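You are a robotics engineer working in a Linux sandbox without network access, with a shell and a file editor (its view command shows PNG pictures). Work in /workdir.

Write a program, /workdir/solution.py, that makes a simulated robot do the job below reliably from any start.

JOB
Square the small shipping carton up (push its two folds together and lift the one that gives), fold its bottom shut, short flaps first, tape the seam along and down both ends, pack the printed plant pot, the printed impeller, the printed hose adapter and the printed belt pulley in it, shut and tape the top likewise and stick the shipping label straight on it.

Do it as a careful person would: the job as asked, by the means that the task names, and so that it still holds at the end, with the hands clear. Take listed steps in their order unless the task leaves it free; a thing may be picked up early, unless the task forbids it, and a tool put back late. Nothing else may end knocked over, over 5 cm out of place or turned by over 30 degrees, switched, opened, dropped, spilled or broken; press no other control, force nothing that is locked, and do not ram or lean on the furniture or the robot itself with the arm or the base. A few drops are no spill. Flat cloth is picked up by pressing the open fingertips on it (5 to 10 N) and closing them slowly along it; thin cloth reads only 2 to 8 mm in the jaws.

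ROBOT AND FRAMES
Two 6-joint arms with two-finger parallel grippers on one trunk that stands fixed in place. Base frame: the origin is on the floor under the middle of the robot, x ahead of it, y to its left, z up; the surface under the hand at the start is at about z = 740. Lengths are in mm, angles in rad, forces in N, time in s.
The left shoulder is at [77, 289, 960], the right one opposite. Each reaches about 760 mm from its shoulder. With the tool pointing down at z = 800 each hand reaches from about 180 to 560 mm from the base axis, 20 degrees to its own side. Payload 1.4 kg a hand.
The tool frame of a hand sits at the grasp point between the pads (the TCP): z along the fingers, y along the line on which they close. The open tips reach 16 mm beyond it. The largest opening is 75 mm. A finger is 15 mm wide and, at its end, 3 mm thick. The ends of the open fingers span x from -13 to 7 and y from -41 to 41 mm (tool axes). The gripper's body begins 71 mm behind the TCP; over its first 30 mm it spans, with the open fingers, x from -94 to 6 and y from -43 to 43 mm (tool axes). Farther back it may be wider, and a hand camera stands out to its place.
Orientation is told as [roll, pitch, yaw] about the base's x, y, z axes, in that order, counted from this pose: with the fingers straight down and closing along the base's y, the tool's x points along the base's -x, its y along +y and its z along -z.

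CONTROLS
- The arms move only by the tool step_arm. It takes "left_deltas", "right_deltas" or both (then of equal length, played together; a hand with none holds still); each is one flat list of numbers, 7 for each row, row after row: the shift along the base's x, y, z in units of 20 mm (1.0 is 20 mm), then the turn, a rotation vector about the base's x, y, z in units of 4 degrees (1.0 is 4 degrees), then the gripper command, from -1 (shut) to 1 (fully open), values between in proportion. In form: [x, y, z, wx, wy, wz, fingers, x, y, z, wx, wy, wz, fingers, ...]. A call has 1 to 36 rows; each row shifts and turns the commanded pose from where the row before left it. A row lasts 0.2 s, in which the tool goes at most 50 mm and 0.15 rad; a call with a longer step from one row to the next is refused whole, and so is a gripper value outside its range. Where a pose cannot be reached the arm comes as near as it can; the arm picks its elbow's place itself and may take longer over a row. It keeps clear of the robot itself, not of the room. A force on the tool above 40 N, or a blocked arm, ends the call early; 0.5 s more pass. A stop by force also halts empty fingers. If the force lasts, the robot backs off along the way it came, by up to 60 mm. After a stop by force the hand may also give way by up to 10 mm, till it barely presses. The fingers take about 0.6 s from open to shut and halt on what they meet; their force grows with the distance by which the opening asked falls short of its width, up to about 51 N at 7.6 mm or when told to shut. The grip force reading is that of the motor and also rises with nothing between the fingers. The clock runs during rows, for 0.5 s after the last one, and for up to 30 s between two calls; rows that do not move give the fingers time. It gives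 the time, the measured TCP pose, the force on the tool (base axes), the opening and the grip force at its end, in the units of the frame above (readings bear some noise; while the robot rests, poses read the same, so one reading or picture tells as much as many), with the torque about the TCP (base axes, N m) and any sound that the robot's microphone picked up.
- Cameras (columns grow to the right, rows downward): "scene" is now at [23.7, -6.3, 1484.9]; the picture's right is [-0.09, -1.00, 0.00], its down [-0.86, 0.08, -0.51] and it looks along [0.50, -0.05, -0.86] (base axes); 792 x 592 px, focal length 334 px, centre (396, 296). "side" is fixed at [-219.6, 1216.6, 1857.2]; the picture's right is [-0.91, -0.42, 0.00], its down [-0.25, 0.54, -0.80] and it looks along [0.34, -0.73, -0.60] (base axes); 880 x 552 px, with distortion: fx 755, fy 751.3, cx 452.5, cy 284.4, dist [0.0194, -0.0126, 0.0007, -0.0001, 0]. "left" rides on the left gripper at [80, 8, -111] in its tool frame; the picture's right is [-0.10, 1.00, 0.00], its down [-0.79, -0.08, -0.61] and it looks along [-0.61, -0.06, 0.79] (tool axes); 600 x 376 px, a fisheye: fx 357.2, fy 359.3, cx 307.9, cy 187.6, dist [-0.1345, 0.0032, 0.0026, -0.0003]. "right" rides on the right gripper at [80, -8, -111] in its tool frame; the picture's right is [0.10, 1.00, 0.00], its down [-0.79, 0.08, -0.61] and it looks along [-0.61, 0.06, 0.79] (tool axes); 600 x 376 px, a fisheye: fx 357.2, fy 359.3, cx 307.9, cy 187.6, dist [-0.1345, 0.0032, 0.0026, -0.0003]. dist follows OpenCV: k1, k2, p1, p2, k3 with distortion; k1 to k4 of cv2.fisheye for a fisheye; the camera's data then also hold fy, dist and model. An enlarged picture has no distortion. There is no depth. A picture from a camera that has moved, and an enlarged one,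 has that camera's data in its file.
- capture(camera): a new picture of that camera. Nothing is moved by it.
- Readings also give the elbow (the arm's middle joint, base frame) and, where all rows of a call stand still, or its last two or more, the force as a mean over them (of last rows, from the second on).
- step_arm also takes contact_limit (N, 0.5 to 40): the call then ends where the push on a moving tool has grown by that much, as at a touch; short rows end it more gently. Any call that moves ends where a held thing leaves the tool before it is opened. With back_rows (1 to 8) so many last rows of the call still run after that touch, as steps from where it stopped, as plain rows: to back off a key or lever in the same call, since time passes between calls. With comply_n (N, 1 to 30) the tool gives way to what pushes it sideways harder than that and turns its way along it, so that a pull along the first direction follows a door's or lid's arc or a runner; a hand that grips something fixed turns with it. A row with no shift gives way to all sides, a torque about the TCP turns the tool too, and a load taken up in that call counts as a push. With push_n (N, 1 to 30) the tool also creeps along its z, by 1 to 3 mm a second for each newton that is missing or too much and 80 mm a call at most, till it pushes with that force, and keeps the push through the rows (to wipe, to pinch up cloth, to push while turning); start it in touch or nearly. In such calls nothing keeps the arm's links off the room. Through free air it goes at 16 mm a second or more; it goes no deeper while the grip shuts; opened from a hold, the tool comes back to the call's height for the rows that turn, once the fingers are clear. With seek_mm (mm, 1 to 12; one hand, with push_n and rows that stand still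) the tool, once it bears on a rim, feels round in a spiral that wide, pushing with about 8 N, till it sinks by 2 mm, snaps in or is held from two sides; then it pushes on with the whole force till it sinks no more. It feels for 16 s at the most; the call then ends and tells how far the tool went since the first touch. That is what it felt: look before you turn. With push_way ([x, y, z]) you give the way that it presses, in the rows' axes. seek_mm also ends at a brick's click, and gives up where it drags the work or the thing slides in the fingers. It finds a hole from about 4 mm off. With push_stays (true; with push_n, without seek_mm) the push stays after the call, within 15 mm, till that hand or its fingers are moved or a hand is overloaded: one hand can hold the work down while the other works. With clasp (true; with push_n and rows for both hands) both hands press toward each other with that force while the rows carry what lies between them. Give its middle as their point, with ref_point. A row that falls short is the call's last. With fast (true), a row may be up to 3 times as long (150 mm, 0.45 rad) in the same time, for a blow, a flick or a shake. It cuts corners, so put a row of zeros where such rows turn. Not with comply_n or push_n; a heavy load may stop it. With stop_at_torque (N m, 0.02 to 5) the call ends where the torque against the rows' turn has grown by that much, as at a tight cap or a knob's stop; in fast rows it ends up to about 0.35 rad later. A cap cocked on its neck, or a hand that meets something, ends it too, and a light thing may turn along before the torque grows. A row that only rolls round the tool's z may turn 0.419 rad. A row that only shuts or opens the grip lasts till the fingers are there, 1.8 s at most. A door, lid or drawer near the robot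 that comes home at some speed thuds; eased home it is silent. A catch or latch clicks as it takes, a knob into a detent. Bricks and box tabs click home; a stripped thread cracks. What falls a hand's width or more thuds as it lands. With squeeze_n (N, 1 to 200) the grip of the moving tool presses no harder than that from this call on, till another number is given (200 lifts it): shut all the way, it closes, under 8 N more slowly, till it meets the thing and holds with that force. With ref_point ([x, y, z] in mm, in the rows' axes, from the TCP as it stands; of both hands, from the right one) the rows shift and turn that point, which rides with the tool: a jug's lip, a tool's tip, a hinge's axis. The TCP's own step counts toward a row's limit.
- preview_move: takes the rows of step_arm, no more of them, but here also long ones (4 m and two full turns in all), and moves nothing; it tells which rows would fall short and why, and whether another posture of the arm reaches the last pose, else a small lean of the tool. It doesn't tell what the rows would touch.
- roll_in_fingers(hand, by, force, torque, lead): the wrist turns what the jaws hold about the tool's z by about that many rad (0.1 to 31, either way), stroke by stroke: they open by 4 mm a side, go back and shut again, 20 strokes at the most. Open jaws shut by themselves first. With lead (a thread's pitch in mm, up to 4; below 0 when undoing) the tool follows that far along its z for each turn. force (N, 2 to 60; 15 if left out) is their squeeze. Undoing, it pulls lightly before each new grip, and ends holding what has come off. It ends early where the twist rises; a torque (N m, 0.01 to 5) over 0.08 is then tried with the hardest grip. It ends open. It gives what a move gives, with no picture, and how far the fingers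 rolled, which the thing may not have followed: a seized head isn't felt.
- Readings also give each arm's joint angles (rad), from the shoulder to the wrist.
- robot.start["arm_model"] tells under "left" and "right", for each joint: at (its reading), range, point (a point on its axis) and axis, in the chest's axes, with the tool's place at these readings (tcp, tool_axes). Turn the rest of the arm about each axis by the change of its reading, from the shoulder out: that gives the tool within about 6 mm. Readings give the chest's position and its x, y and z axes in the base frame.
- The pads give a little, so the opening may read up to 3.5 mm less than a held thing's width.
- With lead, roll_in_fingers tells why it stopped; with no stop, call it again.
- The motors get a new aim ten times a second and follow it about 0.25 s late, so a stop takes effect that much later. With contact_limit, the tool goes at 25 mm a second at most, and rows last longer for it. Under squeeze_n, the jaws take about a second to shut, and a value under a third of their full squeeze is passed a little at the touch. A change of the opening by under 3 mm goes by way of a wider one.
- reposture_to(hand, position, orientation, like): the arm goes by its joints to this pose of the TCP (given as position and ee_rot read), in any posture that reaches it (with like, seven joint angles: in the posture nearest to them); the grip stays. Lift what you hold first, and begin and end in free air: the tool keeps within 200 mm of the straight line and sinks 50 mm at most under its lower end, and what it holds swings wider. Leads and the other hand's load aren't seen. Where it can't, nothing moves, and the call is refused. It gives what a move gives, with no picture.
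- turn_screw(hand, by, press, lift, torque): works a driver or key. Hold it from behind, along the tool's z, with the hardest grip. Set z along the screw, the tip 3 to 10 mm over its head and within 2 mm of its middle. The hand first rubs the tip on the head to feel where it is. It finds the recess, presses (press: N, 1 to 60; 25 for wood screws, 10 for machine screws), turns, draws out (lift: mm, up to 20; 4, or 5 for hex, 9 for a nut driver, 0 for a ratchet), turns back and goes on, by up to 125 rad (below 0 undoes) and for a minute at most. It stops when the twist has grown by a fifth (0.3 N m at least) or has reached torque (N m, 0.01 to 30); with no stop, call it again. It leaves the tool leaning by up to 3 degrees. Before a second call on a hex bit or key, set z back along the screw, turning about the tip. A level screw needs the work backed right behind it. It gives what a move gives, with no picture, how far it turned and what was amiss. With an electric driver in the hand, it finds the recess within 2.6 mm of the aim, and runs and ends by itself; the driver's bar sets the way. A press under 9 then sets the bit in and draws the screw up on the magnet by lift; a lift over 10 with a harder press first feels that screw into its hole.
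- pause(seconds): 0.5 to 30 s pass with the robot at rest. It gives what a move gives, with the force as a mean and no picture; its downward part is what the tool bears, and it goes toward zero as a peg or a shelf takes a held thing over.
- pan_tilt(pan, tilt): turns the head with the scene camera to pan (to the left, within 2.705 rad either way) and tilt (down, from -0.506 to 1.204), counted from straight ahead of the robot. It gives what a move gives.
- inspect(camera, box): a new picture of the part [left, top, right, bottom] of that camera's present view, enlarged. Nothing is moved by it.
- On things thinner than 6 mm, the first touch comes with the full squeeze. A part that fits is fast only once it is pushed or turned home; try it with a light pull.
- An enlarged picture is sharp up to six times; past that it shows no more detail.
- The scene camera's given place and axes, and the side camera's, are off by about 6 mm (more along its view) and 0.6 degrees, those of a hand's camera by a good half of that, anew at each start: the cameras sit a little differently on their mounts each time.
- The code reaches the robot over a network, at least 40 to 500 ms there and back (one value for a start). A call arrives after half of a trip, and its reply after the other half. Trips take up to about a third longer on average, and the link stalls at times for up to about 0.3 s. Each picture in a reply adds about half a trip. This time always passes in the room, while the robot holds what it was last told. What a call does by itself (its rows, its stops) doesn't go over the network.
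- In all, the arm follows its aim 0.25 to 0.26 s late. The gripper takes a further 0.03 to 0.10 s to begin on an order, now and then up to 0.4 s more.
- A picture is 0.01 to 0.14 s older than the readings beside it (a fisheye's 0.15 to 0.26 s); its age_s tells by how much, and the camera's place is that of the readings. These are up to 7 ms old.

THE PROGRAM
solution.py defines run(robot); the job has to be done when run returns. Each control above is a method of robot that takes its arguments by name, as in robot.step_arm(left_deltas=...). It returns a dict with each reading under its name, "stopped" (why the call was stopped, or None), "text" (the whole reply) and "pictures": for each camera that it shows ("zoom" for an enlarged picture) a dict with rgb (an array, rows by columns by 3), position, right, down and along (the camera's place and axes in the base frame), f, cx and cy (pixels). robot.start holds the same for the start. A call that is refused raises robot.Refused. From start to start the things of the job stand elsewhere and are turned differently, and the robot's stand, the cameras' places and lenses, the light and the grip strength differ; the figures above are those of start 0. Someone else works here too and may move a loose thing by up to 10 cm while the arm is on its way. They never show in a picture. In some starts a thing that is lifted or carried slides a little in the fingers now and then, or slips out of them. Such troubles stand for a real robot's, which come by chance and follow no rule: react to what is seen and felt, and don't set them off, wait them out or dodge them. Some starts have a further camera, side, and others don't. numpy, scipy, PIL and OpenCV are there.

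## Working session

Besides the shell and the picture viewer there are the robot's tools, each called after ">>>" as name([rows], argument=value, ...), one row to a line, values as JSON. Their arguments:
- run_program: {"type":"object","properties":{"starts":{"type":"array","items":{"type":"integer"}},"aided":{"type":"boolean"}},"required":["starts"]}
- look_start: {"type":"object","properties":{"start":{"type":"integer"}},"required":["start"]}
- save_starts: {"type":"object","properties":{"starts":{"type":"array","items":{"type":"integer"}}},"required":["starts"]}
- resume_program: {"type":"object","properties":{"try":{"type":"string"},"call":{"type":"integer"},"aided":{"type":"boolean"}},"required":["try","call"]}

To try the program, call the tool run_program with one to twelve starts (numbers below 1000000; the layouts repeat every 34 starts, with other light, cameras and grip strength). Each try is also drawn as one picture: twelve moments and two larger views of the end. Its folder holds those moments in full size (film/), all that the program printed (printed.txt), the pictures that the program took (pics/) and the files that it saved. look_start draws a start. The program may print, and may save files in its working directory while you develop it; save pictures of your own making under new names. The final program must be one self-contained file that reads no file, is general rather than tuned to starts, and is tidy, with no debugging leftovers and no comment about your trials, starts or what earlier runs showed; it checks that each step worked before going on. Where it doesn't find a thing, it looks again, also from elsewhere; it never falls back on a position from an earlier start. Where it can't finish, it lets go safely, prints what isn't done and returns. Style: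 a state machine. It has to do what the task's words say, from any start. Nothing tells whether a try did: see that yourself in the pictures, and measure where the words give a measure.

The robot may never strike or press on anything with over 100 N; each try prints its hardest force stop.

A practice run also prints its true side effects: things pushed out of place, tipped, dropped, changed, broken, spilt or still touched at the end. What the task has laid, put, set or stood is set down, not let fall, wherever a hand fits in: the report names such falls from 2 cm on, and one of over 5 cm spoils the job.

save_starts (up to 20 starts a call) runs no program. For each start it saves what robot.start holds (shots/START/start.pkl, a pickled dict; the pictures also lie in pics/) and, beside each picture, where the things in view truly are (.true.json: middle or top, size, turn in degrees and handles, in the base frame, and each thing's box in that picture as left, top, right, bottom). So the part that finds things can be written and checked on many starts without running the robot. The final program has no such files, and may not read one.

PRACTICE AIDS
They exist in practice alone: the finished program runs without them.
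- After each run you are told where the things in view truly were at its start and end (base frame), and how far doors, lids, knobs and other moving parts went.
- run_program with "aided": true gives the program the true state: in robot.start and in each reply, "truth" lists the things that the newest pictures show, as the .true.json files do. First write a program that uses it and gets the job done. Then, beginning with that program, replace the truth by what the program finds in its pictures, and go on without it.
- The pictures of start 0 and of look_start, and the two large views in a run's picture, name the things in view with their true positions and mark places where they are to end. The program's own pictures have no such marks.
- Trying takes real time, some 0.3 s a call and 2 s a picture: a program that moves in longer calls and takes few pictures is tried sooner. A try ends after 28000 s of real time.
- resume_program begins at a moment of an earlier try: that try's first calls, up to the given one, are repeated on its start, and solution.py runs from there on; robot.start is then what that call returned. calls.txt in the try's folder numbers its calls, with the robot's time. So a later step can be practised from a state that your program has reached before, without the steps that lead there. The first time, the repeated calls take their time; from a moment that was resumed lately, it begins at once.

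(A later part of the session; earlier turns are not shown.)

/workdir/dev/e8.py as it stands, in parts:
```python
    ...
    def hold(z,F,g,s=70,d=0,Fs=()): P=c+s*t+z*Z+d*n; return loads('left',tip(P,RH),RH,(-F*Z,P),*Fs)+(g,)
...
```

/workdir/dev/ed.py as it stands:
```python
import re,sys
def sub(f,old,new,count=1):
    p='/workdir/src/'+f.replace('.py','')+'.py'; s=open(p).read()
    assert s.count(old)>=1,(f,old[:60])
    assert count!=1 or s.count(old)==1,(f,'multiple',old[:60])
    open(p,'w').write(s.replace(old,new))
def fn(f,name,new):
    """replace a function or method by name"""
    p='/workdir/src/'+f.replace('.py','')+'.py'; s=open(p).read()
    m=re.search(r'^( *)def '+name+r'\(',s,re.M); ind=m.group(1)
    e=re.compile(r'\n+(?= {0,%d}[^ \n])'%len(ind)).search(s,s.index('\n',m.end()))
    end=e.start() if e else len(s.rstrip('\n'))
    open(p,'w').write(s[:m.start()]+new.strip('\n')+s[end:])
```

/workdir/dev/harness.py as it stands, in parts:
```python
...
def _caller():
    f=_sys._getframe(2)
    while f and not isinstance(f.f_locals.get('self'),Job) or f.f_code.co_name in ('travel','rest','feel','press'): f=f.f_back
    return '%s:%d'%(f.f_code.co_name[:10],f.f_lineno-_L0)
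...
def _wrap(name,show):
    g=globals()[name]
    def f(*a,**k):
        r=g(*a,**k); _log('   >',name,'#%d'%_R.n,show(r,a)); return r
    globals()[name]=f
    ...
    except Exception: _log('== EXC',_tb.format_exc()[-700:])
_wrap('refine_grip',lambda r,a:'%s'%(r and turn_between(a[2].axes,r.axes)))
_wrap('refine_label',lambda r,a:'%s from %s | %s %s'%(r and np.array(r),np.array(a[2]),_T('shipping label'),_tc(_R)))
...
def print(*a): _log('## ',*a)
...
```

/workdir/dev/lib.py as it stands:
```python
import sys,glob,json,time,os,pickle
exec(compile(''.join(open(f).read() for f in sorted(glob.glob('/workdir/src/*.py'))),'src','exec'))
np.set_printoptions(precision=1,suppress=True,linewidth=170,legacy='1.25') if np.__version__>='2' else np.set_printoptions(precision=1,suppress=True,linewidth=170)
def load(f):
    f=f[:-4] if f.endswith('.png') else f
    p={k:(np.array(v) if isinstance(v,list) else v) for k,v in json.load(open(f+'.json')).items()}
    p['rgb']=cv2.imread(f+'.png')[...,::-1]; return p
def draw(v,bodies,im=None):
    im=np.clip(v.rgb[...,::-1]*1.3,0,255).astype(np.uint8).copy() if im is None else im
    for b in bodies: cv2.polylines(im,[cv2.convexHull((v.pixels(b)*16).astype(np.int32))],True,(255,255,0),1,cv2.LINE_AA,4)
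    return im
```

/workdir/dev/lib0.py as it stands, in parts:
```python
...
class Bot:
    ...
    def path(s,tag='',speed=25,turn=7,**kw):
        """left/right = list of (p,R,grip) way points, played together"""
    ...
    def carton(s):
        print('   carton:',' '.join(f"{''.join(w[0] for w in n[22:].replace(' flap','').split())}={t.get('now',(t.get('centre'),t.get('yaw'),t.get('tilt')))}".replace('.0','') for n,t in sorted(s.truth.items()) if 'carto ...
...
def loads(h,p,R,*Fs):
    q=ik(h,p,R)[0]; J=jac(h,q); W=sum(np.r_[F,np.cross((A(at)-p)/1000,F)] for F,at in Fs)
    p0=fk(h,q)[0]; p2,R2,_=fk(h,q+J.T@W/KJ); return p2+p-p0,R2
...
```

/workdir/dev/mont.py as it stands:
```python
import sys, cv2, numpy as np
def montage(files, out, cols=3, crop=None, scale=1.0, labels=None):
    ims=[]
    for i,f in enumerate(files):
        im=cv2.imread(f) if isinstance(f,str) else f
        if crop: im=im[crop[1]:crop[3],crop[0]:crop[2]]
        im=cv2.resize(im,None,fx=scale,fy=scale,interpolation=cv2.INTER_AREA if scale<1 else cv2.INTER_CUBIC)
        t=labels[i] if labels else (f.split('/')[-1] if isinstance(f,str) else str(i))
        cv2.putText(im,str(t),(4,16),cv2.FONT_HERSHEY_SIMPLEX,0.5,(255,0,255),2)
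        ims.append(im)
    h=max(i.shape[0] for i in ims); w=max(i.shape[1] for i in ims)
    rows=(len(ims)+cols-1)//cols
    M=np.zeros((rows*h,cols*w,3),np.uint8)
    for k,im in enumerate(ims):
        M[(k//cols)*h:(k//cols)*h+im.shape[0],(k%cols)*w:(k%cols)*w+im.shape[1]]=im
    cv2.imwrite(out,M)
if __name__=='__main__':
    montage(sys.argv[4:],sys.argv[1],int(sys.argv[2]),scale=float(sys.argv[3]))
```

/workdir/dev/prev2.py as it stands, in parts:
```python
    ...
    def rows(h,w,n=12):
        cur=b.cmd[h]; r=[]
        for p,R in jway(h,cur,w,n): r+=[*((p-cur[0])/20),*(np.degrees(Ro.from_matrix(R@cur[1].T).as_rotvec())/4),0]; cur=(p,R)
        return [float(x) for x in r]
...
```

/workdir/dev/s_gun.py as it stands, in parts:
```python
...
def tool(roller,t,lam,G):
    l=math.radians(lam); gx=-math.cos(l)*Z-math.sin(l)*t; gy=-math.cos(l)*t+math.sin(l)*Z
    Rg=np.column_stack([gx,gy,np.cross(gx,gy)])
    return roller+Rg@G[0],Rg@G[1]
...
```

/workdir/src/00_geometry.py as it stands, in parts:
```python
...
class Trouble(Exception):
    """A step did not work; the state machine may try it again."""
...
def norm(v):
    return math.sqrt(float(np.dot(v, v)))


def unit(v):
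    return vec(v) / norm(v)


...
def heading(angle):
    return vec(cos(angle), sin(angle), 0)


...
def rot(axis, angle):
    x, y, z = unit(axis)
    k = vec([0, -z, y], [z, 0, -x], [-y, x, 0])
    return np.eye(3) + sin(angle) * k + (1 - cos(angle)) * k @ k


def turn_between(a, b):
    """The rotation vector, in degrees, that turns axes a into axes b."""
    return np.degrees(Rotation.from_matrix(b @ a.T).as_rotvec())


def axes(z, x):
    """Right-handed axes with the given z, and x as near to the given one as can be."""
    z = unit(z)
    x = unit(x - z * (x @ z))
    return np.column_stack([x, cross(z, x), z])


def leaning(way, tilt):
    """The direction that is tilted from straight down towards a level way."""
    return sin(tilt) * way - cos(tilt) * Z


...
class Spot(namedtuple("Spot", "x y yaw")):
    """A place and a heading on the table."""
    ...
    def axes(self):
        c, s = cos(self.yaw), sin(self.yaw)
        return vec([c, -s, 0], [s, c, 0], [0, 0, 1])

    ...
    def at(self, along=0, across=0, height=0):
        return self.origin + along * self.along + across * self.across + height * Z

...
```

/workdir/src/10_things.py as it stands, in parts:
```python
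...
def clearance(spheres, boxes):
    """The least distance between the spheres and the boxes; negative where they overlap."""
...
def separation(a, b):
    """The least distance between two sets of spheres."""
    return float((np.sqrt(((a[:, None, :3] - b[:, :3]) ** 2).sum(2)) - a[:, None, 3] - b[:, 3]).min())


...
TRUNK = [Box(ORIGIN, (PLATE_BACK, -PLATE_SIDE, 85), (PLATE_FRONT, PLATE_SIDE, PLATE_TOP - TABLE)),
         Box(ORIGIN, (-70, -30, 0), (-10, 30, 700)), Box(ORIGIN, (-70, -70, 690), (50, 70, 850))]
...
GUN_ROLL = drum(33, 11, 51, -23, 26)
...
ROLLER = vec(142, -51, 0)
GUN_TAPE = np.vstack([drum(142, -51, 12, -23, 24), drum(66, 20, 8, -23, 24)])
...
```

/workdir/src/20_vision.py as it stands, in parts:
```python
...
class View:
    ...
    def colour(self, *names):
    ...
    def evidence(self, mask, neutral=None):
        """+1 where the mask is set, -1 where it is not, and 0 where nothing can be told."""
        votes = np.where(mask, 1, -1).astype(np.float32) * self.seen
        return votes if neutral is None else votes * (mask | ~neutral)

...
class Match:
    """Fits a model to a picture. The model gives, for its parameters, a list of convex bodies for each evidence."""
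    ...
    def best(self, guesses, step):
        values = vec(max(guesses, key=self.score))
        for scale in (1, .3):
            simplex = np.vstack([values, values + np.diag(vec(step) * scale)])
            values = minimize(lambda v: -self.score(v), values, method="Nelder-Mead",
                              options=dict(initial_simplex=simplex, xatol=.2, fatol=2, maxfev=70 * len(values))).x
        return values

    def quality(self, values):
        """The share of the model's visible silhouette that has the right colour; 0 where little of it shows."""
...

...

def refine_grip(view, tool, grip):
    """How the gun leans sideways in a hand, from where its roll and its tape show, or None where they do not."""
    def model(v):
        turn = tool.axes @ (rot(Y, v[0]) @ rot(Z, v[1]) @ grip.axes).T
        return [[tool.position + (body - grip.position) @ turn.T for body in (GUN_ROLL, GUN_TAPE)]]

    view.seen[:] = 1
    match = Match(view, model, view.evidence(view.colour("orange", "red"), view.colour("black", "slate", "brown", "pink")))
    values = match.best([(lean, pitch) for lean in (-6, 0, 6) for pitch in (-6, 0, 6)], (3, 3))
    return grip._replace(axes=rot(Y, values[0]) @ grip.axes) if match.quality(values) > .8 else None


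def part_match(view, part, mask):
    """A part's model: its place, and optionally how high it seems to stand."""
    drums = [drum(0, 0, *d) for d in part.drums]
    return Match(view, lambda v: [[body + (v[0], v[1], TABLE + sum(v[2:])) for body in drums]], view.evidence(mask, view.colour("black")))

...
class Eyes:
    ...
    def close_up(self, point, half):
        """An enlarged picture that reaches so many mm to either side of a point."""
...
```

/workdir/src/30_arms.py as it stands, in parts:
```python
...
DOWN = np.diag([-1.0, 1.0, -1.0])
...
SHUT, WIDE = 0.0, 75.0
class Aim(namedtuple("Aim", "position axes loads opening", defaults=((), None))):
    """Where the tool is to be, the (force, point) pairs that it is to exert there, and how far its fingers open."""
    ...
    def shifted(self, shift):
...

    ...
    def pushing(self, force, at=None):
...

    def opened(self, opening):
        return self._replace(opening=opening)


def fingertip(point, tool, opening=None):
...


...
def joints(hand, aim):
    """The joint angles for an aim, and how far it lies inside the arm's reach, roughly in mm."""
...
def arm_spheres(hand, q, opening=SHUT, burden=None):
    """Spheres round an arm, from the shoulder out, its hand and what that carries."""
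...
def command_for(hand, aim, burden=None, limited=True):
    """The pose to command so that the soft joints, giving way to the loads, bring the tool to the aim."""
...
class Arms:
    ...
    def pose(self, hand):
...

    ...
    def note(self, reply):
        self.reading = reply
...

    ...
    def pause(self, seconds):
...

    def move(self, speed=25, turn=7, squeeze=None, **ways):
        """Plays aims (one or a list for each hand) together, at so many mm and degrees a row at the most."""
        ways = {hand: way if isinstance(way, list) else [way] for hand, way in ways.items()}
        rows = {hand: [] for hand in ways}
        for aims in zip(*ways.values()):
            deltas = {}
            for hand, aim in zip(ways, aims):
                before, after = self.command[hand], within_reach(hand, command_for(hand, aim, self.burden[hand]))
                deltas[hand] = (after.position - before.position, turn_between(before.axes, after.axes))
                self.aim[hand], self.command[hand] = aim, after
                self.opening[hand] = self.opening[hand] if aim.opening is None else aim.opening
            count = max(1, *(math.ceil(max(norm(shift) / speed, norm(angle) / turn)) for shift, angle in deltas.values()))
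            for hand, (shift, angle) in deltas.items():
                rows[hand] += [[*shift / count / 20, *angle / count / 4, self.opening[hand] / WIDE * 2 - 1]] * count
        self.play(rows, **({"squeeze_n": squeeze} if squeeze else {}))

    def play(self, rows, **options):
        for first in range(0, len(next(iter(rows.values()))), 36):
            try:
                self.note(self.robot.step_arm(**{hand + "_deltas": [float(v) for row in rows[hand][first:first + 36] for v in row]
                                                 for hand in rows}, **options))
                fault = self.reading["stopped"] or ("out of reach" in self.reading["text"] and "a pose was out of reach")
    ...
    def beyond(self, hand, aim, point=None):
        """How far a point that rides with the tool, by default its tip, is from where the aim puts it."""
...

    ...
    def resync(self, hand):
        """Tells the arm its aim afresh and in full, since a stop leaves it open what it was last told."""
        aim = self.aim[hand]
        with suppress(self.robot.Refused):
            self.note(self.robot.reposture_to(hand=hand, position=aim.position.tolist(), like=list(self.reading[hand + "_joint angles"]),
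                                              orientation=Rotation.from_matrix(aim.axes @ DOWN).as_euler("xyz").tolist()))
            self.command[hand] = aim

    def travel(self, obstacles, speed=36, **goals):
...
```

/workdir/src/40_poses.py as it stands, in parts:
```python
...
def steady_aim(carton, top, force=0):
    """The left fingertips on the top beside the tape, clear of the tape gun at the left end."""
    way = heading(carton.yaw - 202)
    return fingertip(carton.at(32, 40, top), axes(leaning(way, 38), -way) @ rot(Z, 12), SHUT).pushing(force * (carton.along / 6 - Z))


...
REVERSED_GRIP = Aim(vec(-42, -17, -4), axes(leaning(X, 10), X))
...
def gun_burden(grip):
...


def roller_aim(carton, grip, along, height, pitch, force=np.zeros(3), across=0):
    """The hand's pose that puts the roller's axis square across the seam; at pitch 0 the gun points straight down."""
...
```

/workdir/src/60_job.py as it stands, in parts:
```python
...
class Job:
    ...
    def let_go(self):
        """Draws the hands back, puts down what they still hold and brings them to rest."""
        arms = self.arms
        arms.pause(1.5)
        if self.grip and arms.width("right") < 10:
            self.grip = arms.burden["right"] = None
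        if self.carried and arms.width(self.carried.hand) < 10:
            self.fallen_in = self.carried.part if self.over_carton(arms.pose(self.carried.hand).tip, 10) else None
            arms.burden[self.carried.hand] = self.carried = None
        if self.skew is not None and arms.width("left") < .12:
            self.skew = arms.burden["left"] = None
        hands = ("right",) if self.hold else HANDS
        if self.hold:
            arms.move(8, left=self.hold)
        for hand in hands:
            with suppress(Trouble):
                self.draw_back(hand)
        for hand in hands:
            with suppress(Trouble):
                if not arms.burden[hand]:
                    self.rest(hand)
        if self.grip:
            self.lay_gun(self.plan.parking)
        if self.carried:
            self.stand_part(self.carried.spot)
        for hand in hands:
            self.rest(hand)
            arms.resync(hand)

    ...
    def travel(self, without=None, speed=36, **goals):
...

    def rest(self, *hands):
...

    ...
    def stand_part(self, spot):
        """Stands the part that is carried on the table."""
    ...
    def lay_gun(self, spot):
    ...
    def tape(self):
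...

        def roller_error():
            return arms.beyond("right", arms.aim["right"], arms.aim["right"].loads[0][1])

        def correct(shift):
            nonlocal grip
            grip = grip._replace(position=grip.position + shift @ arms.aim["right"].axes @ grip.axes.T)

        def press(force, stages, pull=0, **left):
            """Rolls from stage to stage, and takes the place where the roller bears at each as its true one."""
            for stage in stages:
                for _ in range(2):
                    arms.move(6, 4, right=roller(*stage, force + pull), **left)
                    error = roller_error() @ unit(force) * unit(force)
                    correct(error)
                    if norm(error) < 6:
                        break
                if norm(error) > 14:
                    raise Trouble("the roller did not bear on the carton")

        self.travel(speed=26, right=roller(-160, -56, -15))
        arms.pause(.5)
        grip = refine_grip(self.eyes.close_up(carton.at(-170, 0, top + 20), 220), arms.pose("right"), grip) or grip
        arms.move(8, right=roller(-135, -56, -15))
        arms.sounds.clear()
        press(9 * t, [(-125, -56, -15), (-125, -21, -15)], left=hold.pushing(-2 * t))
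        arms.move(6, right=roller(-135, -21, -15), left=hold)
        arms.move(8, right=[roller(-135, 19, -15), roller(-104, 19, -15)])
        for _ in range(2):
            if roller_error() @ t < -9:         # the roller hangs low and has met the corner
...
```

>>> resume_program(try="098_start14", call=164, aided=true)

```text
start 14: the program ran to its end; ended at 397 s after 51 calls; force stops 0; side effects: order box front bottom is still touched; order gun is still touched; picture: runs/100_start14/film.png
truly, at the start (base frame, mm): small shipping carton middle [505.0, 58.0, 742.0], turned -78.0 degrees; printed plant pot middle [425.0, 374.0, 764.0], turned 14.0 degrees; small shipping carton inside top [462.0, 49.0, 818.0], turned -78.0 degrees; printed impeller middle [378.0, 241.0, 753.0], turned -127.0 degrees; printed hose adapter middle [444.0, -263.0, 759.0], turned 175.0 degrees; printed belt pulley middle [408.0, -430.0, 751.0], turned 77.0 degrees; shipping label middle [545.0, 311.0, 815.0], turned -74.0 degrees; small shipping carton back bottom flap middle [449.0, -106.0, 751.0], turned to 0.0 degrees (shut 90.0, open 0.0); small shipping carton front bottom flap middle [418.0, 41.0, 742.0], turned to 0.0 degrees (shut 90.0, open 0.0); small shipping carton left bottom flap middle [415.0, 76.0, 748.0], turned to 0.0 degrees (shut 90.0, open 0.0); small shipping carton back wall middle [536.0, -88.0, 751.0], turned to 178.0 degrees (shut 90.0, open 0.0); small shipping carton left wall middle [498.0, 93.0, 748.0], turned to 2.0 degrees (shut 90.0, open 0.0); small shipping carton back top flap middle [623.0, -70.0, 751.0], turned to 0.0 degrees (shut 90.0, open 0.0); small shipping carton left top flap middle [581.0, 110.0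, 748.0], turned to 0.0 degrees (shut 90.0, open 0.0); small shipping carton front top flap middle [592.0, 76.0, 742.0], turned to 0.0 degrees (shut 90.0, open 0.0); label feeder middle [570.0, 318.0, 777.0], turned -74.0 degrees
truly, at the end (base frame, mm): small shipping carton middle [421.0, -99.0, 866.0], turned -46.0 degrees; printed plant pot middle [425.0, 374.0, 764.0], turned 14.0 degrees; small shipping carton inside top [476.0, -45.0, 911.0], turned -46.0 degrees; printed impeller middle [389.0, 290.0, 753.0], turned -178.0 degrees; printed hose adapter middle [389.0, -322.0, 759.0], turned 121.0 degrees; printed belt pulley middle [408.0, -430.0, 751.0], turned 77.0 degrees; shipping label middle [545.0, 311.0, 815.0], turned -74.0 degrees; small shipping carton left bottom flap middle [424.0, 9.0, 904.0], turned to 104.0 degrees (shut 90.0, open 0.0); red tape gun middle [573.0, -127.0, 1054.0], turned 130.0 degrees; small shipping carton front bottom flap middle [449.0, -72.0, 916.0], turned to 91.2 degrees (shut 90.0, open 0.0); small shipping carton back bottom flap middle [504.0, -18.0, 916.0], turned to 91.2 degrees (shut 90.0, open 0.0); small shipping carton left wall middle [398.0, 35.0, 866.0], turned to 89.9 degrees (shut 90.0, open 0.0); small shipping carton back wall middle [531.0, 9.0, 866.0], turned to 90.1 degrees (shut 90.0, open 0.0); small shipping carton right bottom flap middle [529.0, -99.0, 904.0], turned to 104.2 degrees (shut 90.0, open 0.0); small shipping carton left top flap middle [399.0, 35.0, 781.0], turned to 0.3 degrees (shut 90.0, open 0.0); small shipping carton front top flap middle [423.0, -97.0, 778.0], turned to 3.1 degrees (shut 90.0, open 0.0)
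truly, parts that move: small shipping carton back bottom flap turns from 90 (shut) to 0 (open) degrees: 0 at the start, 0 to 91.2 on the way, 91.2 at the end; small shipping carton front bottom flap turns from 90 (shut) to 0 (open) degrees: 0 at the start, 0 to 91.2 on the way, 91.2 at the end; small shipping carton left bottom flap turns from 90 (shut) to 0 (open) degrees: 0 at the start, 0 to 104 on the way, 104 at the end; small shipping carton back wall turns from 90 (shut) to 0 (open) degrees: 178 at the start, 90.1 to 178 on the way, 90.1 at the end; small shipping carton left wall turns from 90 (shut) to 0 (open) degrees: 2 at the start, 2 to 89.9 on the way, 89.9 at the end; small shipping carton back top flap turns from 90 (shut) to 0 (open) degrees: 0 at the start, 0 to 0.9 on the way, 0.9 at the end; small shipping carton left top flap turns from 90 (shut) to 0 (open) degrees: 0 at the start, 0 to 0.3 on the way, 0.3 at the end; small shipping carton front top flap turns from 90 (shut) to 0 (open) degrees: 0 at the start, 0 to 3.1 on the way, 3.1 at the end
```

```bash
cd /workdir && ./lg 100 "" refine_grip | sed 's/ w0.0//g;s/ w21..//g;s/|l [^|]*//' | cut -c1-150; cd runs/100_start14; python3 ../../dev/mont.py ../../view/a.png 4 0.42 $(ls z_???.png | head -8); python3 ../../dev/mont.py ../../view/b.png 4 0.55 $(ls z_*_left.png | head -8)
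```

```text
=== /workdir/runs/100_start14
   > refine_grip #184 [0.  5.5 0. ]
#185 367s tape:691 m |r 645,-186,1036 e6,-2,3 F2,0,-1
   > zoom #187 C 423,-98,866 y-46.0 t90 in 478,-44,911  654,-204,971 y127.0 t92
#188 371s tape:693 m |r 628,-169,1031 e-16,12,4 F9,-5,-4
   > zoom #190 C 422,-98,866 y-46.0 t90 in 477,-44,911  638,-191,967 y132.0 t91
#191 373s tape:693 m |r 622,-165,1036 e-3,2,5 F2,-8,-5
   > zoom #193 C 422,-98,866 y-46.0 t90 in 477,-44,911  633,-189,971 y129.0 t91
   ! heard: rip
#194 376s tape:693 m |r 620,-161,1066 e0,1,-1 F1,-6,-8
   > zoom #196 C 422,-98,866 y-46.0 t90 in 477,-44,911  632,-187,1001 y129.0 t91
   ! heard: rip
#197 380s tape:694 m |r 626,-168,1076 e5,-1,7 F-5,0,-6
   > zoom #199 C 422,-98,866 y-46.0 t90 in 477,-44,911  636,-186,1010 y127.0 t92
#200 383s tape:695 m |r 612,-154,1120 e18,-10,10 F6,-1,-3
   > zoom #202 C 422,-98,866 y-46.0 t90 in 477,-44,911  625,-176,1052 y122.0 t92
#203 385s tape:699 m |r 610,-154,1125 e14,-10,3 F3,-1,-5
   > zoom #205 C 422,-98,866 y-46.0 t90 in 477,-44,911  622,-176,1058 y126.0 t91
#206 387s tape:699 m |r 606,-148,1133 e6,-5,-2 F4,0,-8
   > zoom #208 C 422,-98,866 y-46.0 t90 in 477,-44,911  617,-169,1065 y130.0 t91
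   ! heard: snap, rip
#209 392s tape:700 m |r 603,-149,1114 e-5,-6,-12 F0,-1,6
   > zoom #211 C 421,-99,866 y-46.0 t90 in 476,-45,911  611,-168,1052 y137.0 t89
#212 393s tape:700 m |r 603,-147,1112 e-4,-2,-2 F-2,-1,7
   > zoom #214 C 421,-99,866 y-46.0 t90 in 476,-45,911  611,-166,1052 y133.0 t90
   ! heard: rip, rip
#215 397s tape:700 m |r 562,-106,1117 e5,-6,3 F4,-1,8
== stopped
```

View /workdir/view/a.png

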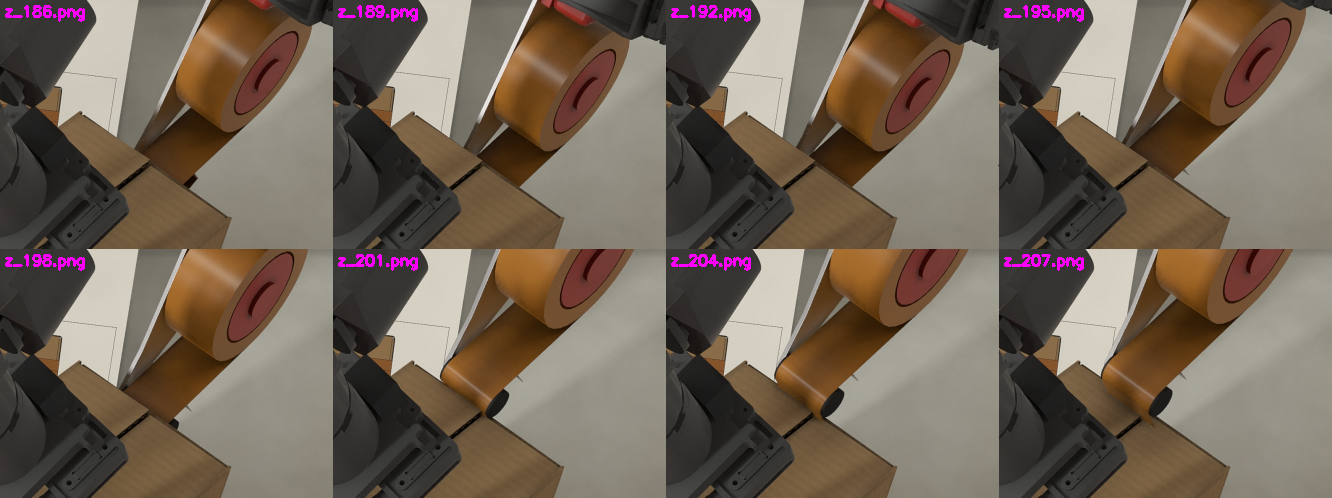

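View /workdir/view/b.png

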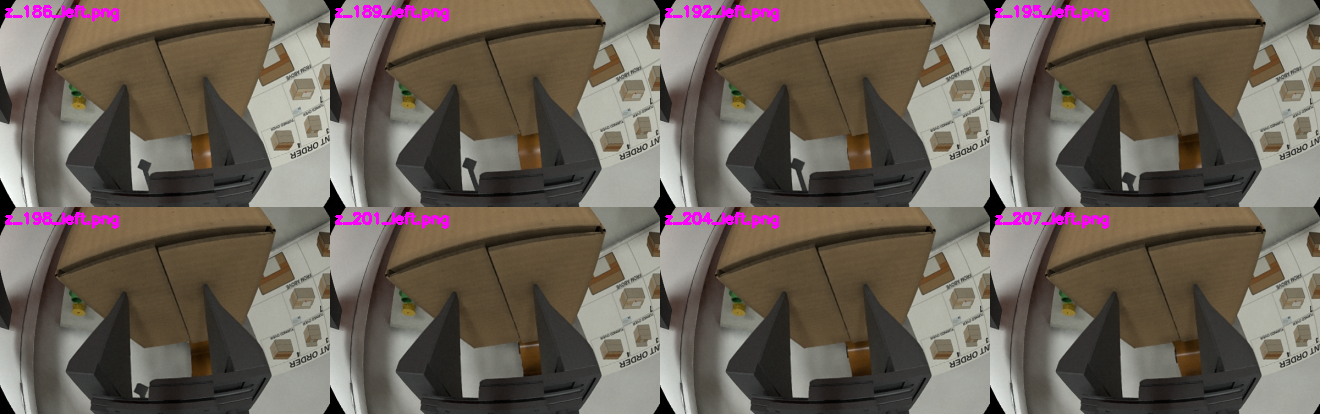

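```bash
cd /workdir && grep -n "def taping_cost" -B1 -A22 src/50_plan.py; sed -n 1,45p src/50_plan.py; cat > /tmp/t.py <<'EOF'
exec(open('/workdir/dev/lib.py').read())
G=REVERSED_GRIP; B=gun_burden(G)
for c in (Spot(477,-44,135),Spot(440,-100,139),Spot(400,-140,139)):
  t=c.along
  for top in (181,108):
    o=[]
    for st,f in (((-125,-56,-15),9*t),((-125,-21,-15),9*t),((-125,-21,-15),8*t),((-104,12,-15),-12*Z),((25,12,5),-12*Z),((99,12,48),-12*Z),((125,-15,48+top/10),-8*t-2*Z),((125,-58,43+top/10),-8*t-2*Z),((-160,-56,-15),0*Z)):
        a=roller_aim(c,G,st[0],top+st[1],st[2],f); o.append('%.0f/%.0f'%(norm(command_for('right',a,B).position-a.position),norm(f+5*Z)))
    print(c,top,o)
c=Spot(477,-44,135); top=181
r=roller_aim(c,G,140,top-15,48+top/10).shifted(20*c.along+14*Z); R=arm_spheres('right',joints('right',r)[0],22,None); RG=arm_spheres('right',joints('right',r)[0],22,B)
for w in (-222,-212,-202,-192,-182):
  o=[]
  for tilt in (20,28,38):
    for al in (32,0):
        way=heading(c.yaw+w); a=fingertip(c.at(al,40,top),axes(leaning(way,tilt),-way)@rot(Z,12),SHUT); q,s=joints('left',a); L=arm_spheres('left',q)
        d=np.sqrt(((L[:,None,:3]-R[:,:3])**2).sum(2))-L[:,None,3]-R[:,3]; i,j=np.unravel_index(d.argmin(),d.shape)
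        o.append('t%d a%d: %.0f(%d,%d) g%.0f r%.0f'%(tilt,al,d.min(),i,j,separation(L,RG),s))
  print(w,' | '.join(o))
EOF
python3 /tmp/t.py
```

```text
# ---------------------------------------------------------------- where to work

class Sweep:
    """The room that some poses take up, with the carton's or the gun's own, and how near they come to the arms' limits."""

    def __init__(self, poses, *clouds):
        self.reach, spheres = 999, []
        for hand, aim, *burden in poses:
            q, spare = joints(hand, aim)
            self.reach = min(self.reach, spare)
            spheres.append(arm_spheres(hand, q, aim.opening or SHUT, *burden))
        self.spheres = np.vstack(spheres + list(clouds))

    def cost(self, obstacles, room=22, trunk_room=14):
        return shortfall(self.reach, 35) + shortfall(clearance(self.spheres, TRUNK), trunk_room) + shortfall(clearance(self.spheres, obstacles), room)


def shortfall(value, wanted):
    return max(0, wanted - value) ** 2


def cheapest(cost, candidates):
    costs = [cost(candidate) for candidate in candidates]
    return candidates[int(np.argmin(costs))], min(costs)


def squaring_sweep(flat):
    poses = [("left", pin_aim(flat, -140, 0))] + [("right", fold_aim(flat, angle)) for angle in (30, 90, 135)]
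    poses += [("right", fold_aim(flat, 0, 163)), ("right", hold_aim(flat, 5))] + [(hand, clasp_aim(hand, flat, STAND_UP, 0, 0, 20)) for hand in HANDS]
    leaning_wall = [cloud(flat, (END + rise, -TUBE, rise), (END + rise, TUBE, rise)) for rise in (25, 50, 75, 105)]
    return Sweep(poses, cloud(flat, FLAT_LOW, FLAT_HIGH), *leaning_wall)


def square_on_sweep(carton):
    poses = [("left", pinch_aim(carton, top, opening=50).back(back)) for top in (UPRIGHT, UPSIDE_DOWN) for back in (0, 60)]
    for hand in HANDS:
        poses += [(hand, clasp_aim(hand, carton, quarter, share, lift, gap)) for quarter in (STAND_UP, LAY_DOWN, SET_UPRIGHT)
                  for share, lift, gap in ((0, 0, 22), (.4, 25, 0), (1, 25, 0), (1, 0, 22)) if share > .5 or quarter != STAND_UP]
        poses += [(hand, short_flap_aim(hand, carton, UPSIDE_DOWN, angle)) for angle in (0, 160)]
        poses += [(hand, brace_aim(hand, carton, UPRIGHT, 25))]
    poses += [(part.hand, slot_aim(part, carton, SLOTS[part].entry, 0, height)) for part in (ADAPTER, POT) for height in (75, 200)]
    return Sweep(poses, cloud(carton, (-END, -TUBE, 0), (END, TUBE, 2 * FLANK)))


def taping_sweep(carton):
Spot(x=477, y=-44, yaw=135) 181 ['71/10', '70/10', '65/9', '44/7', '58/7', '50/7', '47/9', '48/9', '43/5']
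Spot(x=477, y=-44, yaw=135) 108 ['70/10', '70/10', '63/9', '43/7', '58/7', '48/7', '49/9', '50/9', '43/5']
Spot(x=440, y=-100, yaw=139) 181 ['68/10', '69/10', '62/9', '34/7', '58/7', '46/7', '41/9', '42/9', '36/5']
Spot(x=440, y=-100, yaw=139) 108 ['68/10', '68/10', '61/9', '32/7', '58/7', '43/7', '43/9', '45/9', '36/5']
Spot(x=400, y=-140, yaw=139) 181 ['67/10', '67/10', '60/9', '29/7', '51/7', '36/7', '38/9', '40/9', '31/5']
Spot(x=400, y=-140, yaw=139) 108 ['67/10', '67/10', '59/9', '27/7', '52/7', '34/7', '42/9', '44/9', '30/5']
-222 t20 a32: -29(3,36) g-30 r8 | t20 a0: -43(3,34) g-43 r-20 | t28 a32: -15(2,37) g-32 r29 | t28 a0: -28(3,34) g-34 r1 | t38 a32: -1(2,37) g-19 r55 | t38 a0: -13(2,37) g-39 r28
-212 t20 a32: -27(2,32) g-29 r13 | t20 a0: -42(3,34) g-42 r-15 | t28 a32: -12(2,37) g-24 r39 | t28 a0: -27(2,32) g-31 r11 | t38 a32: 6(2,37) g-7 r72 | t38 a0: -10(2,37) g-27 r45
-202 t20 a32: -24(2,32) g-28 r17 | t20 a0: -41(3,34) g-41 r-11 | t28 a32: -9(2,37) g-18 r47 | t28 a0: -23(2,32) g-31 r19 | t38 a32: 11(2,22) g2 r85 | t38 a0: -6(2,37) g-17 r57
-192 t20 a32: -24(2,37) g-27 r19 | t20 a0: -40(3,34) g-40 r-9 | t28 a32: -7(2,37) g-13 r52 | t28 a0: -23(2,37) g-28 r24 | t38 a32: 12(2,22) g8 r94 | t38 a0: -3(2,37) g-10 r66
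-182 t20 a32: -24(2,37) g-26 r20 | t20 a0: -40(2,31) g-40 r-8 | t28 a32: -7(2,37) g-10 r55 | t28 a0: -23(2,37) g-25 r27 | t38 a32: 12(2,22) g12 r99 | t38 a0: -2(2,22) g-6 r71
```

```bash
cd /workdir && sed -n 45,62p src/50_plan.py; cat > /tmp/t.py <<'EOF'
exec(open('/workdir/dev/lib.py').read())
G=REVERSED_GRIP; B=gun_burden(G)
import itertools
def ev(c,top,w,tilt,al,ac,dp,sh):
    t=c.along; way=heading(c.yaw+w); a=fingertip(c.at(al,ac,top),axes(leaning(way,tilt),-way)@rot(Z,12),SHUT)
    pitch=48+top/10+dp; s=sh[0]*t+sh[1]*Z
    rs=[roller_aim(c,G,140,top-15,pitch).shifted(s),roller_aim(c,G,125,top-15,pitch,-8*t-2*Z).shifted(s),roller_aim(c,G,125,top-58,pitch-5,-8*t-2*Z).shifted(s)]
    sp=lambda h,x,b=None:arm_spheres(h,joints(h,x)[0],22*(h=='right'),b)
    L0,L1=sp('left',a.shifted(-7*Z)),sp('left',command_for('left',a.pushing(18*(t/6-Z)),limited=False))
    Rc=[sp('right',command_for('right',r,B)) for r in rs]
    return min(separation(L0,Rc[0]),separation(L1,Rc[0])),min(separation(L1,Rc[1]),separation(L1,Rc[2])),min(separation(sp('left',a),sp('right',r,B)) for r in rs),joints('left',a)[1],min(clearance(r,TRUNK) for r in Rc)
for c in (Spot(477,-44,134),Spot(477,-44,138),Spot(440,-100,137),Spot(500,-60,137),Spot(400,-140,137)):
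  for top in (181,108):
    print(c,top,*['%s'%np.round(ev(c,top,*p,(20,14))).astype(int) for p in ((-202,38,32,40,0),(-192,41,32,40,0),(-192,41,44,40,0),(-192,41,44,40,-8),(-192,41,44,40,6))])
EOF
python3 /tmp/t.py; grep -h "^plan" runs/091_*/log.txt | cut -c1-60
```

```text
def taping_sweep(carton):
    poses = [(hand, slide_aim(hand, carton, UPSIDE_DOWN + 30)) for hand in HANDS]
    for top in (UPRIGHT, UPSIDE_DOWN):
        poses += [("left", pinch_aim(carton, top, 66)), ("left", straddle_aim(carton, top, 90, 80)), ("left", steady_aim(carton, top))]
        poses += [("right", roller_aim(carton, REVERSED_GRIP, along, top + up, pitch), gun_burden(REVERSED_GRIP))
                  for along, up, pitch in ((-145, -56, -15), (-135, 20, -15), (98, 7, 15), (124, -50, 52), (150, 40, 40))]
    return Sweep(poses, cloud(carton, (-END, -FLANK, 0), (END, FLANK, UPSIDE_DOWN)))


def gun_sweep(gun, grips):
    poses = [("right", gun_grip_aim(gun, grip, lift, 56)) for grip in grips for lift in (0, 70)]
    return Sweep(poses, gun.put(GUN_SPHERES + vec(0, 0, GUN_HALF, 0)))


def best_gun_grip(spots, obstacles):
    """The plain grip that suits the gun at all of some spots."""
    return PLAIN_GRIPS[cheapest(lambda tilt: tilt + sum(gun_sweep(spot, [PLAIN_GRIPS[tilt]]).cost(obstacles) for spot in spots), list(PLAIN_GRIPS))[0]]

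Spot(x=477, y=-44, yaw=134) 181 [-23  14   4  83  59] [-14  24  13 105  59] [ -5  33  17 115  59] [ -1  15  12 115  70] [ -6  33  16 115  53]
Spot(x=477, y=-44, yaw=134) 108 [  9  46  31 111  54] [ 14  23  23 133  54] [ 18  14  13 143  54] [ 19  -6  -3 143  79] [ 15  32  25 143  33]
Spot(x=477, y=-44, yaw=138) 181 [ 0 33  0 90 54] [  4  41  10 111  54] [ 11  42  17 122  54] [ 14  18  12 122  65] [ 10  47  14 122  47]
Spot(x=477, y=-44, yaw=138) 108 [ 24  46  31 118  55] [ 28  24  23 139  55] [ 34  16  13 150  55] [ 22  -3  -3 150  78] [ 31  33  25 150  34]
Spot(x=440, y=-100, yaw=137) 181 [36 60 18 90 28] [ 38  55  24 108  28] [ 44  49  27 119  28] [ 39  26  12 119  42] [ 46  60  28 119  20]
Spot(x=440, y=-100, yaw=137) 108 [ 55  52  31 117  26] [ 58  31  24 136  26] [ 55  23  13 147  26] [ 27   5  -3 147  49] [ 61  39  25 147   7]
Spot(x=500, y=-60, yaw=137) 181 [-8 26  5 64 71] [-3 35 17 85 71] [ 5 37 25 95 71] [ 7 12 12 95 82] [ 9 45 29 95 64]
Spot(x=500, y=-60, yaw=137) 108 [13 42 31 90 56] [ 21  23  23 110  56] [ 29  14  13 122  56] [ 13  -3  -3 122  80] [ 32  30  25 122  34]
Spot(x=400, y=-140, yaw=137) 181 [72 78 44 93 -7] [ 73  63  33 110  -7] [ 73  56  27 120  -7] [ 48  34  12 120   8] [ 82  67  32 120 -16]
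Spot(x=400, y=-140, yaw=137) 108 [ 83  56  31 121   6] [ 68  37  24 137   6] [ 62  30  13 148   6] [ 38  13  -3 148  20] [ 80  45  25 148  -5]
plan 470,-60,90 378,-40,90 446,-80,135 464,-507,-130 bench 2
plan 446,0,90 402,-20,90 446,-80,135 542,-381,45 bench 297,4
plan 446,-20,90 378,20,90 446,-80,135 395,-495,-130 bench 24
plan 484,-20,90 432,0,90 476,-60,135 542,-450,-100 bench 346
plan 470,20,90 394,20,90 446,-80,135 530,-417,-107 bench 298
plan 476,40,90 386,-20,90 446,-80,135 530,-405,-107 bench 29
plan 470,20,90 386,-40,90 446,-80,135 530,-417,-107 bench 29
plan 446,-20,90 386,-40,90 446,-80,135 542,-405,45 bench 246
plan 484,80,90 438,0,90 476,-60,135 383,-384,-92 bench 345,4
plan 498,0,90 438,0,90 476,-60,135 554,-438,-93 bench 346,39
plan 522,-20,90 416,20,90 446,-80,135 338,-438,-93 bench 297
plan 484,-60,90 394,40,90 446,-80,135 473,-507,-130 bench 24
```

```bash
cd /workdir && cat > /tmp/e.py <<'EOF'
import sys
sys.path.insert(0,'/workdir/dev')
from ed import *
fn('20_vision','refine_grip','''def refine_grip(view, tool, grip):
    """The grip on the gun that puts its roll and its tape where they show, with the roller at the height that it should have."""
    roller = tool.position + tool.axes @ grip.axes.T @ (ROLLER - grip.position)

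    def model(v):
        turn = tool.axes @ (rot(Y, v[2]) @ rot(Z, v[3]) @ grip.axes).T
        return [[roller + (v[0], v[1], 0) + (body - ROLLER) @ turn.T for body in (GUN_ROLL, GUN_TAPE)]]

    view.seen[:] = 1
    match = Match(view, model, view.evidence(view.colour("orange", "red"), view.colour("black", "slate", "brown", "pink")))
    x, y, lean, pitch = match.best([(x, y, 0, 0) for x in (-20, 0, 20) for y in (-15, 0, 15)], (6, 6, 3, 3))
    if match.quality((x, y, lean, pitch)) < .8:
        return grip
    turned = rot(Y, .7 * lean) @ grip.axes
    return Aim(ROLLER - turned @ tool.axes.T @ (roller + (x, y, 0) - tool.position), turned)
''')
sub('60_job','''        def roller_error():
            return arms.beyond("right", arms.aim["right"], arms.aim["right"].loads[0][1])

        def correct(shift):
            nonlocal grip
            grip = grip._replace(position=grip.position + shift @ arms.aim["right"].axes @ grip.axes.T)

        def press(force, stages, pull=0, **left):
            """Rolls from stage to stage, and takes the place where the roller bears at each as its true one."""
            for stage in stages:
                for _ in range(2):
                    arms.move(6, 4, right=roller(*stage, force + pull), **left)
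                    error = roller_error() @ unit(force) * unit(force)
                    correct(error)
                    if norm(error) < 6:
                        break
                if norm(error) > 14:
                    raise Trouble("the roller did not bear on the carton")

        self.travel(speed=26, right=roller(-160, -56, -15))
        arms.pause(.5)
        grip = refine_grip(self.eyes.close_up(carton.at(-170, 0, top + 20), 220), arms.pose("right"), grip) or grip
        arms.move(8, right=roller(-135, -56, -15))
        arms.sounds.clear()
        press(9 * t, [(-125, -56, -15), (-125, -21, -15)], left=hold.pushing(-2 * t))
''','''        def roller_error():
            return arms.beyond("right", arms.aim["right"], arms.aim["right"].loads[0][1])

        def correct(shift):
            nonlocal grip
            grip = grip._replace(position=grip.position + shift @ arms.aim["right"].axes @ grip.axes.T)

        def press(force, stages, pull=0, slant=0, **left):
            """Rolls from stage to stage, and takes the place where the roller bears at each as its true one."""
            for stage in stages:
                for _ in range(2):
                    arms.move(6, 4, right=roller(*stage, force + pull), **left)
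                    error = roller_error() @ unit(force)
                    correct(error * (unit(force) + slant))
                    if abs(error) < 6:
                        break
                if abs(error) > 14:
                    raise Trouble("the roller did not bear on the carton")

        self.travel(speed=26, right=roller(-165, -8, -15))
        arms.pause(.5)
        view = self.eyes.close_up(carton.at(-175, 0, top + 60), 220)
        grip = refine_grip(view, arms.pose("right"), grip)
        sight = carton.at(-165, 0, top) - view.position         # the roller's place along this line is left for the wall to tell
        arms.move(10, right=[roller(-160, -50, -15), roller(-140, -56, -15)])
        arms.sounds.clear()
        press(9 * t, [(-125, -56, -15), (-125, -21, -15)], slant=.7 * (sight / (sight @ t) - t), left=hold.pushing(-2 * t))
''')
sub('40_poses','''    way = heading(carton.yaw - 202)
    return fingertip(carton.at(32, 40, top), axes(leaning(way, 38), -way)''','''    way = heading(carton.yaw - 193)
    return fingertip(carton.at(42, 40, top), axes(leaning(way, 40), -way)''')
sub('30_arms','''        self.play(rows, **({"squeeze_n": squeeze} if squeeze else {}))
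''','''        try:
            self.play(rows, **({"squeeze_n": squeeze} if squeeze else {}))
        except Trouble as trouble:      # friction may hide a push, so that a pressing arm counts as blocked
            if not again or "blocked" not in str(trouble) or not any(way[-1].loads for way in ways.values()) or len(rows[hand]) > 36:
                raise
            self.move(8, 4, again=False, **{hand: way[-1].eased(.85) for hand, way in ways.items()})
''')
sub('30_arms','def move(self, speed=25, turn=7, squeeze=None, **ways):','def move(self, speed=25, turn=7, squeeze=None, again=True, **ways):')
sub('30_arms','''    def opened(self, opening):''','''    def eased(self, share):
        return self._replace(loads=tuple((share * force, at) for force, at in self.loads))

    def opened(self, opening):''')
sub('30_arms','''        """Tells the arm its aim afresh and in full, since a stop leaves it open what it was last told."""
        aim = self.aim[hand]
        with suppress(self.robot.Refused):
            self.note(self.robot.reposture_to(hand=hand, position=aim.position.tolist(), like=list(self.reading[hand + "_joint angles"]),
                                              orientation=Rotation.from_matrix(aim.axes @ DOWN).as_euler("xyz").tolist()))
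            self.command[hand] = aim
''','''        """Tells the arm its command afresh and in full, since a stop leaves it open what it was last told."""
        command = self.command[hand]
        with suppress(self.robot.Refused):
            self.note(self.robot.reposture_to(hand=hand, position=command.position.tolist(), like=list(self.reading[hand + "_joint angles"]),
                                              orientation=Rotation.from_matrix(command.axes @ DOWN).as_euler("xyz").tolist()))
''')
sub('60_job','''        for hand in hands:
            with suppress(Trouble):
                if not arms.burden[hand]:
                    self.rest(hand)
        if self.grip:
            self.lay_gun(self.plan.parking)
        if self.carried:
            self.stand_part(self.carried.spot)
        for hand in hands:
            self.rest(hand)
            arms.resync(hand)
''','''        for hand in sorted(hands, key=lambda hand: bool(arms.burden[hand])) * 2:
            with suppress(Trouble):
                self.rest(hand)
                arms.resync(hand)
        if self.grip:
            self.lay_gun(self.plan.parking)
        if self.carried:
            self.stand_part(self.carried.spot)
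        self.rest(*hands)
''')
EOF
python3 /tmp/e.py && grep -n "def let_go" -A32 src/60_job.py | tail -20
```

```text
95-            arms.move(8, left=self.hold)
96-        for hand in hands:
97-            with suppress(Trouble):
98-                self.draw_back(hand)
99-        for hand in sorted(hands, key=lambda hand: bool(arms.burden[hand])) * 2:
100-            with suppress(Trouble):
101-                self.rest(hand)
102-                arms.resync(hand)
103-        if self.grip:
104-            self.lay_gun(self.plan.parking)
105-        if self.carried:
106-            self.stand_part(self.carried.spot)
107-        self.rest(*hands)
108-
109-    def draw_back(self, hand):
110-        """Frees the fingers of a sheet that they pinch, or lifts the hand off the work and out of the carton."""
111-        arms, here = self.arms, self.arms.pose(hand)
112-        if norm(here.position - rest_aim(hand).position) < 40:
113-            return
114-        if not arms.burden[hand] and arms.opening[hand] == SHUT and .12 < arms.width(hand) < 6:
```

```bash
cd /workdir && cat > /tmp/e.py <<'EOF'
import sys
sys.path.insert(0,'/workdir/dev')
from ed import *
sub('60_job','''key=lambda hand: bool(arms.burden[hand])) * 2:
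            with suppress(Trouble):
                self.rest(hand)
                arms.resync(hand)
''','''key=lambda hand: bool(arms.burden[hand])):
            with suppress(Trouble):
                self.rest(hand)
            arms.resync(hand)
''')
EOF
python3 /tmp/e.py && python3 - <<'EOF'
s=open('/workdir/dev/harness.py').read()
s=s.replace("""_wrap('refine_grip',lambda r,a:'%s'%(r and turn_between(a[2].axes,r.axes)))""","""_wrap('refine_grip',lambda r,a:'lean %s roller %s'%(turn_between(a[2].axes,r.axes),a[1].axes@(r.axes.T@(ROLLER-r.position)-a[2].axes.T@(ROLLER-a[2].position))))""")
s=s.replace("f.f_code.co_name in ('travel','rest','feel','press')","f.f_code.co_name in ('travel','rest','feel','press','m')")
open('/workdir/dev/harness.py','w').write(s)
EOF
./mk spread_long_flaps "_CAMS=[]; job.plan.taping=job.plan.taping._replace(yaw=139); _zooms(job,job.scene.carton.at(-60,0,200),200,197,208) if 0 else 0"
```

```text
09:08:15
```

>>> resume_program(try="098_start14", call=164, aided=true)

```text
start 14: the program ran to its end; ended at 703 s after 179 calls; force stops 0; side effects: order box back bottom is still touched; order box front bottom is still touched; picture: runs/101_start14/film.png
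truly, at the start (base frame, mm): small shipping carton middle [505.0, 58.0, 742.0], turned -78.0 degrees; printed plant pot middle [425.0, 374.0, 764.0], turned 14.0 degrees; small shipping carton inside top [462.0, 49.0, 818.0], turned -78.0 degrees; printed impeller middle [378.0, 241.0, 753.0], turned -127.0 degrees; printed hose adapter middle [444.0, -263.0, 759.0], turned 175.0 degrees; printed belt pulley middle [408.0, -430.0, 751.0], turned 77.0 degrees; shipping label middle [545.0, 311.0, 815.0], turned -74.0 degrees; small shipping carton back bottom flap middle [449.0, -106.0, 751.0], turned to 0.0 degrees (shut 90.0, open 0.0); small shipping carton front bottom flap middle [418.0, 41.0, 742.0], turned to 0.0 degrees (shut 90.0, open 0.0); small shipping carton left bottom flap middle [415.0, 76.0, 748.0], turned to 0.0 degrees (shut 90.0, open 0.0); small shipping carton back wall middle [536.0, -88.0, 751.0], turned to 178.0 degrees (shut 90.0, open 0.0); small shipping carton left wall middle [498.0, 93.0, 748.0], turned to 2.0 degrees (shut 90.0, open 0.0); small shipping carton back top flap middle [623.0, -70.0, 751.0], turned to 0.0 degrees (shut 90.0, open 0.0); small shipping carton left top flap middle [581.0, 110.0, 748.0], turned to 0.0 degrees (shut 90.0, open 0.0); small shipping carton front top flap middle [592.0, 76.0, 742.0], turned to 0.0 degrees (shut 90.0, open 0.0); label feeder middle [570.0, 318.0, 777.0], turned -74.0 degrees
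truly, at the end (base frame, mm): small shipping carton middle [403.0, -94.0, 866.0], turned -49.0 degrees; printed plant pot middle [425.0, 374.0, 764.0], turned 14.0 degrees; small shipping carton inside top [461.0, -44.0, 911.0], turned -49.0 degrees; printed impeller middle [389.0, 290.0, 753.0], turned -178.0 degrees; printed hose adapter middle [389.0, -322.0, 759.0], turned 121.0 degrees; printed belt pulley middle [408.0, -430.0, 751.0], turned 77.0 degrees; shipping label middle [545.0, 311.0, 815.0], turned -74.0 degrees; small shipping carton left bottom flap middle [412.0, 13.0, 904.0], turned to 103.0 degrees (shut 90.0, open 0.0); small shipping carton left wall middle [388.0, 41.0, 866.0], turned to 90.1 degrees (shut 90.0, open 0.0); small shipping carton front bottom flap middle [432.0, -69.0, 916.0], turned to 91.2 degrees (shut 90.0, open 0.0); small shipping carton back bottom flap middle [490.0, -18.0, 916.0], turned to 91.0 degrees (shut 90.0, open 0.0); small shipping carton back wall middle [519.0, 7.0, 866.0], turned to 89.9 degrees (shut 90.0, open 0.0); small shipping carton left top flap middle [388.0, 40.0, 781.0], turned to 1.3 degrees (shut 90.0, open 0.0); small shipping carton right bottom flap middle [510.0, -100.0, 904.0], turned to 104.1 degrees (shut 90.0, open 0.0); small shipping carton front top flap middle [405.0, -93.0, 778.0], turned to 2.6 degrees (shut 90.0, open 0.0); small shipping carton back top flap middle [520.0, 8.0, 778.0], turned to -1.6 degrees (shut 90.0, open 0.0)
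truly, parts that move: small shipping carton back bottom flap turns from 90 (shut) to 0 (open) degrees: 0 at the start, 0 to 91.1 on the way, 91 at the end; small shipping carton front bottom flap turns from 90 (shut) to 0 (open) degrees: 0 at the start, 0 to 91.3 on the way, 91.2 at the end; small shipping carton left bottom flap turns from 90 (shut) to 0 (open) degrees: 0 at the start, 0 to 104.4 on the way, 103 at the end; small shipping carton back wall turns from 90 (shut) to 0 (open) degrees: 178 at the start, 89.9 to 178 on the way, 89.9 at the end; small shipping carton left wall turns from 90 (shut) to 0 (open) degrees: 2 at the start, 2 to 90.1 on the way, 90.1 at the end; small shipping carton back top flap turns from 90 (shut) to 0 (open) degrees: 0 at the start, -2 to 1.3 on the way, -1.6 at the end; small shipping carton left top flap turns from 90 (shut) to 0 (open) degrees: 0 at the start, 0 to 4.8 on the way, 1.3 at the end; small shipping carton front top flap turns from 90 (shut) to 0 (open) degrees: 0 at the start, -1.3 to 3.6 on the way, 2.6 at the end
```

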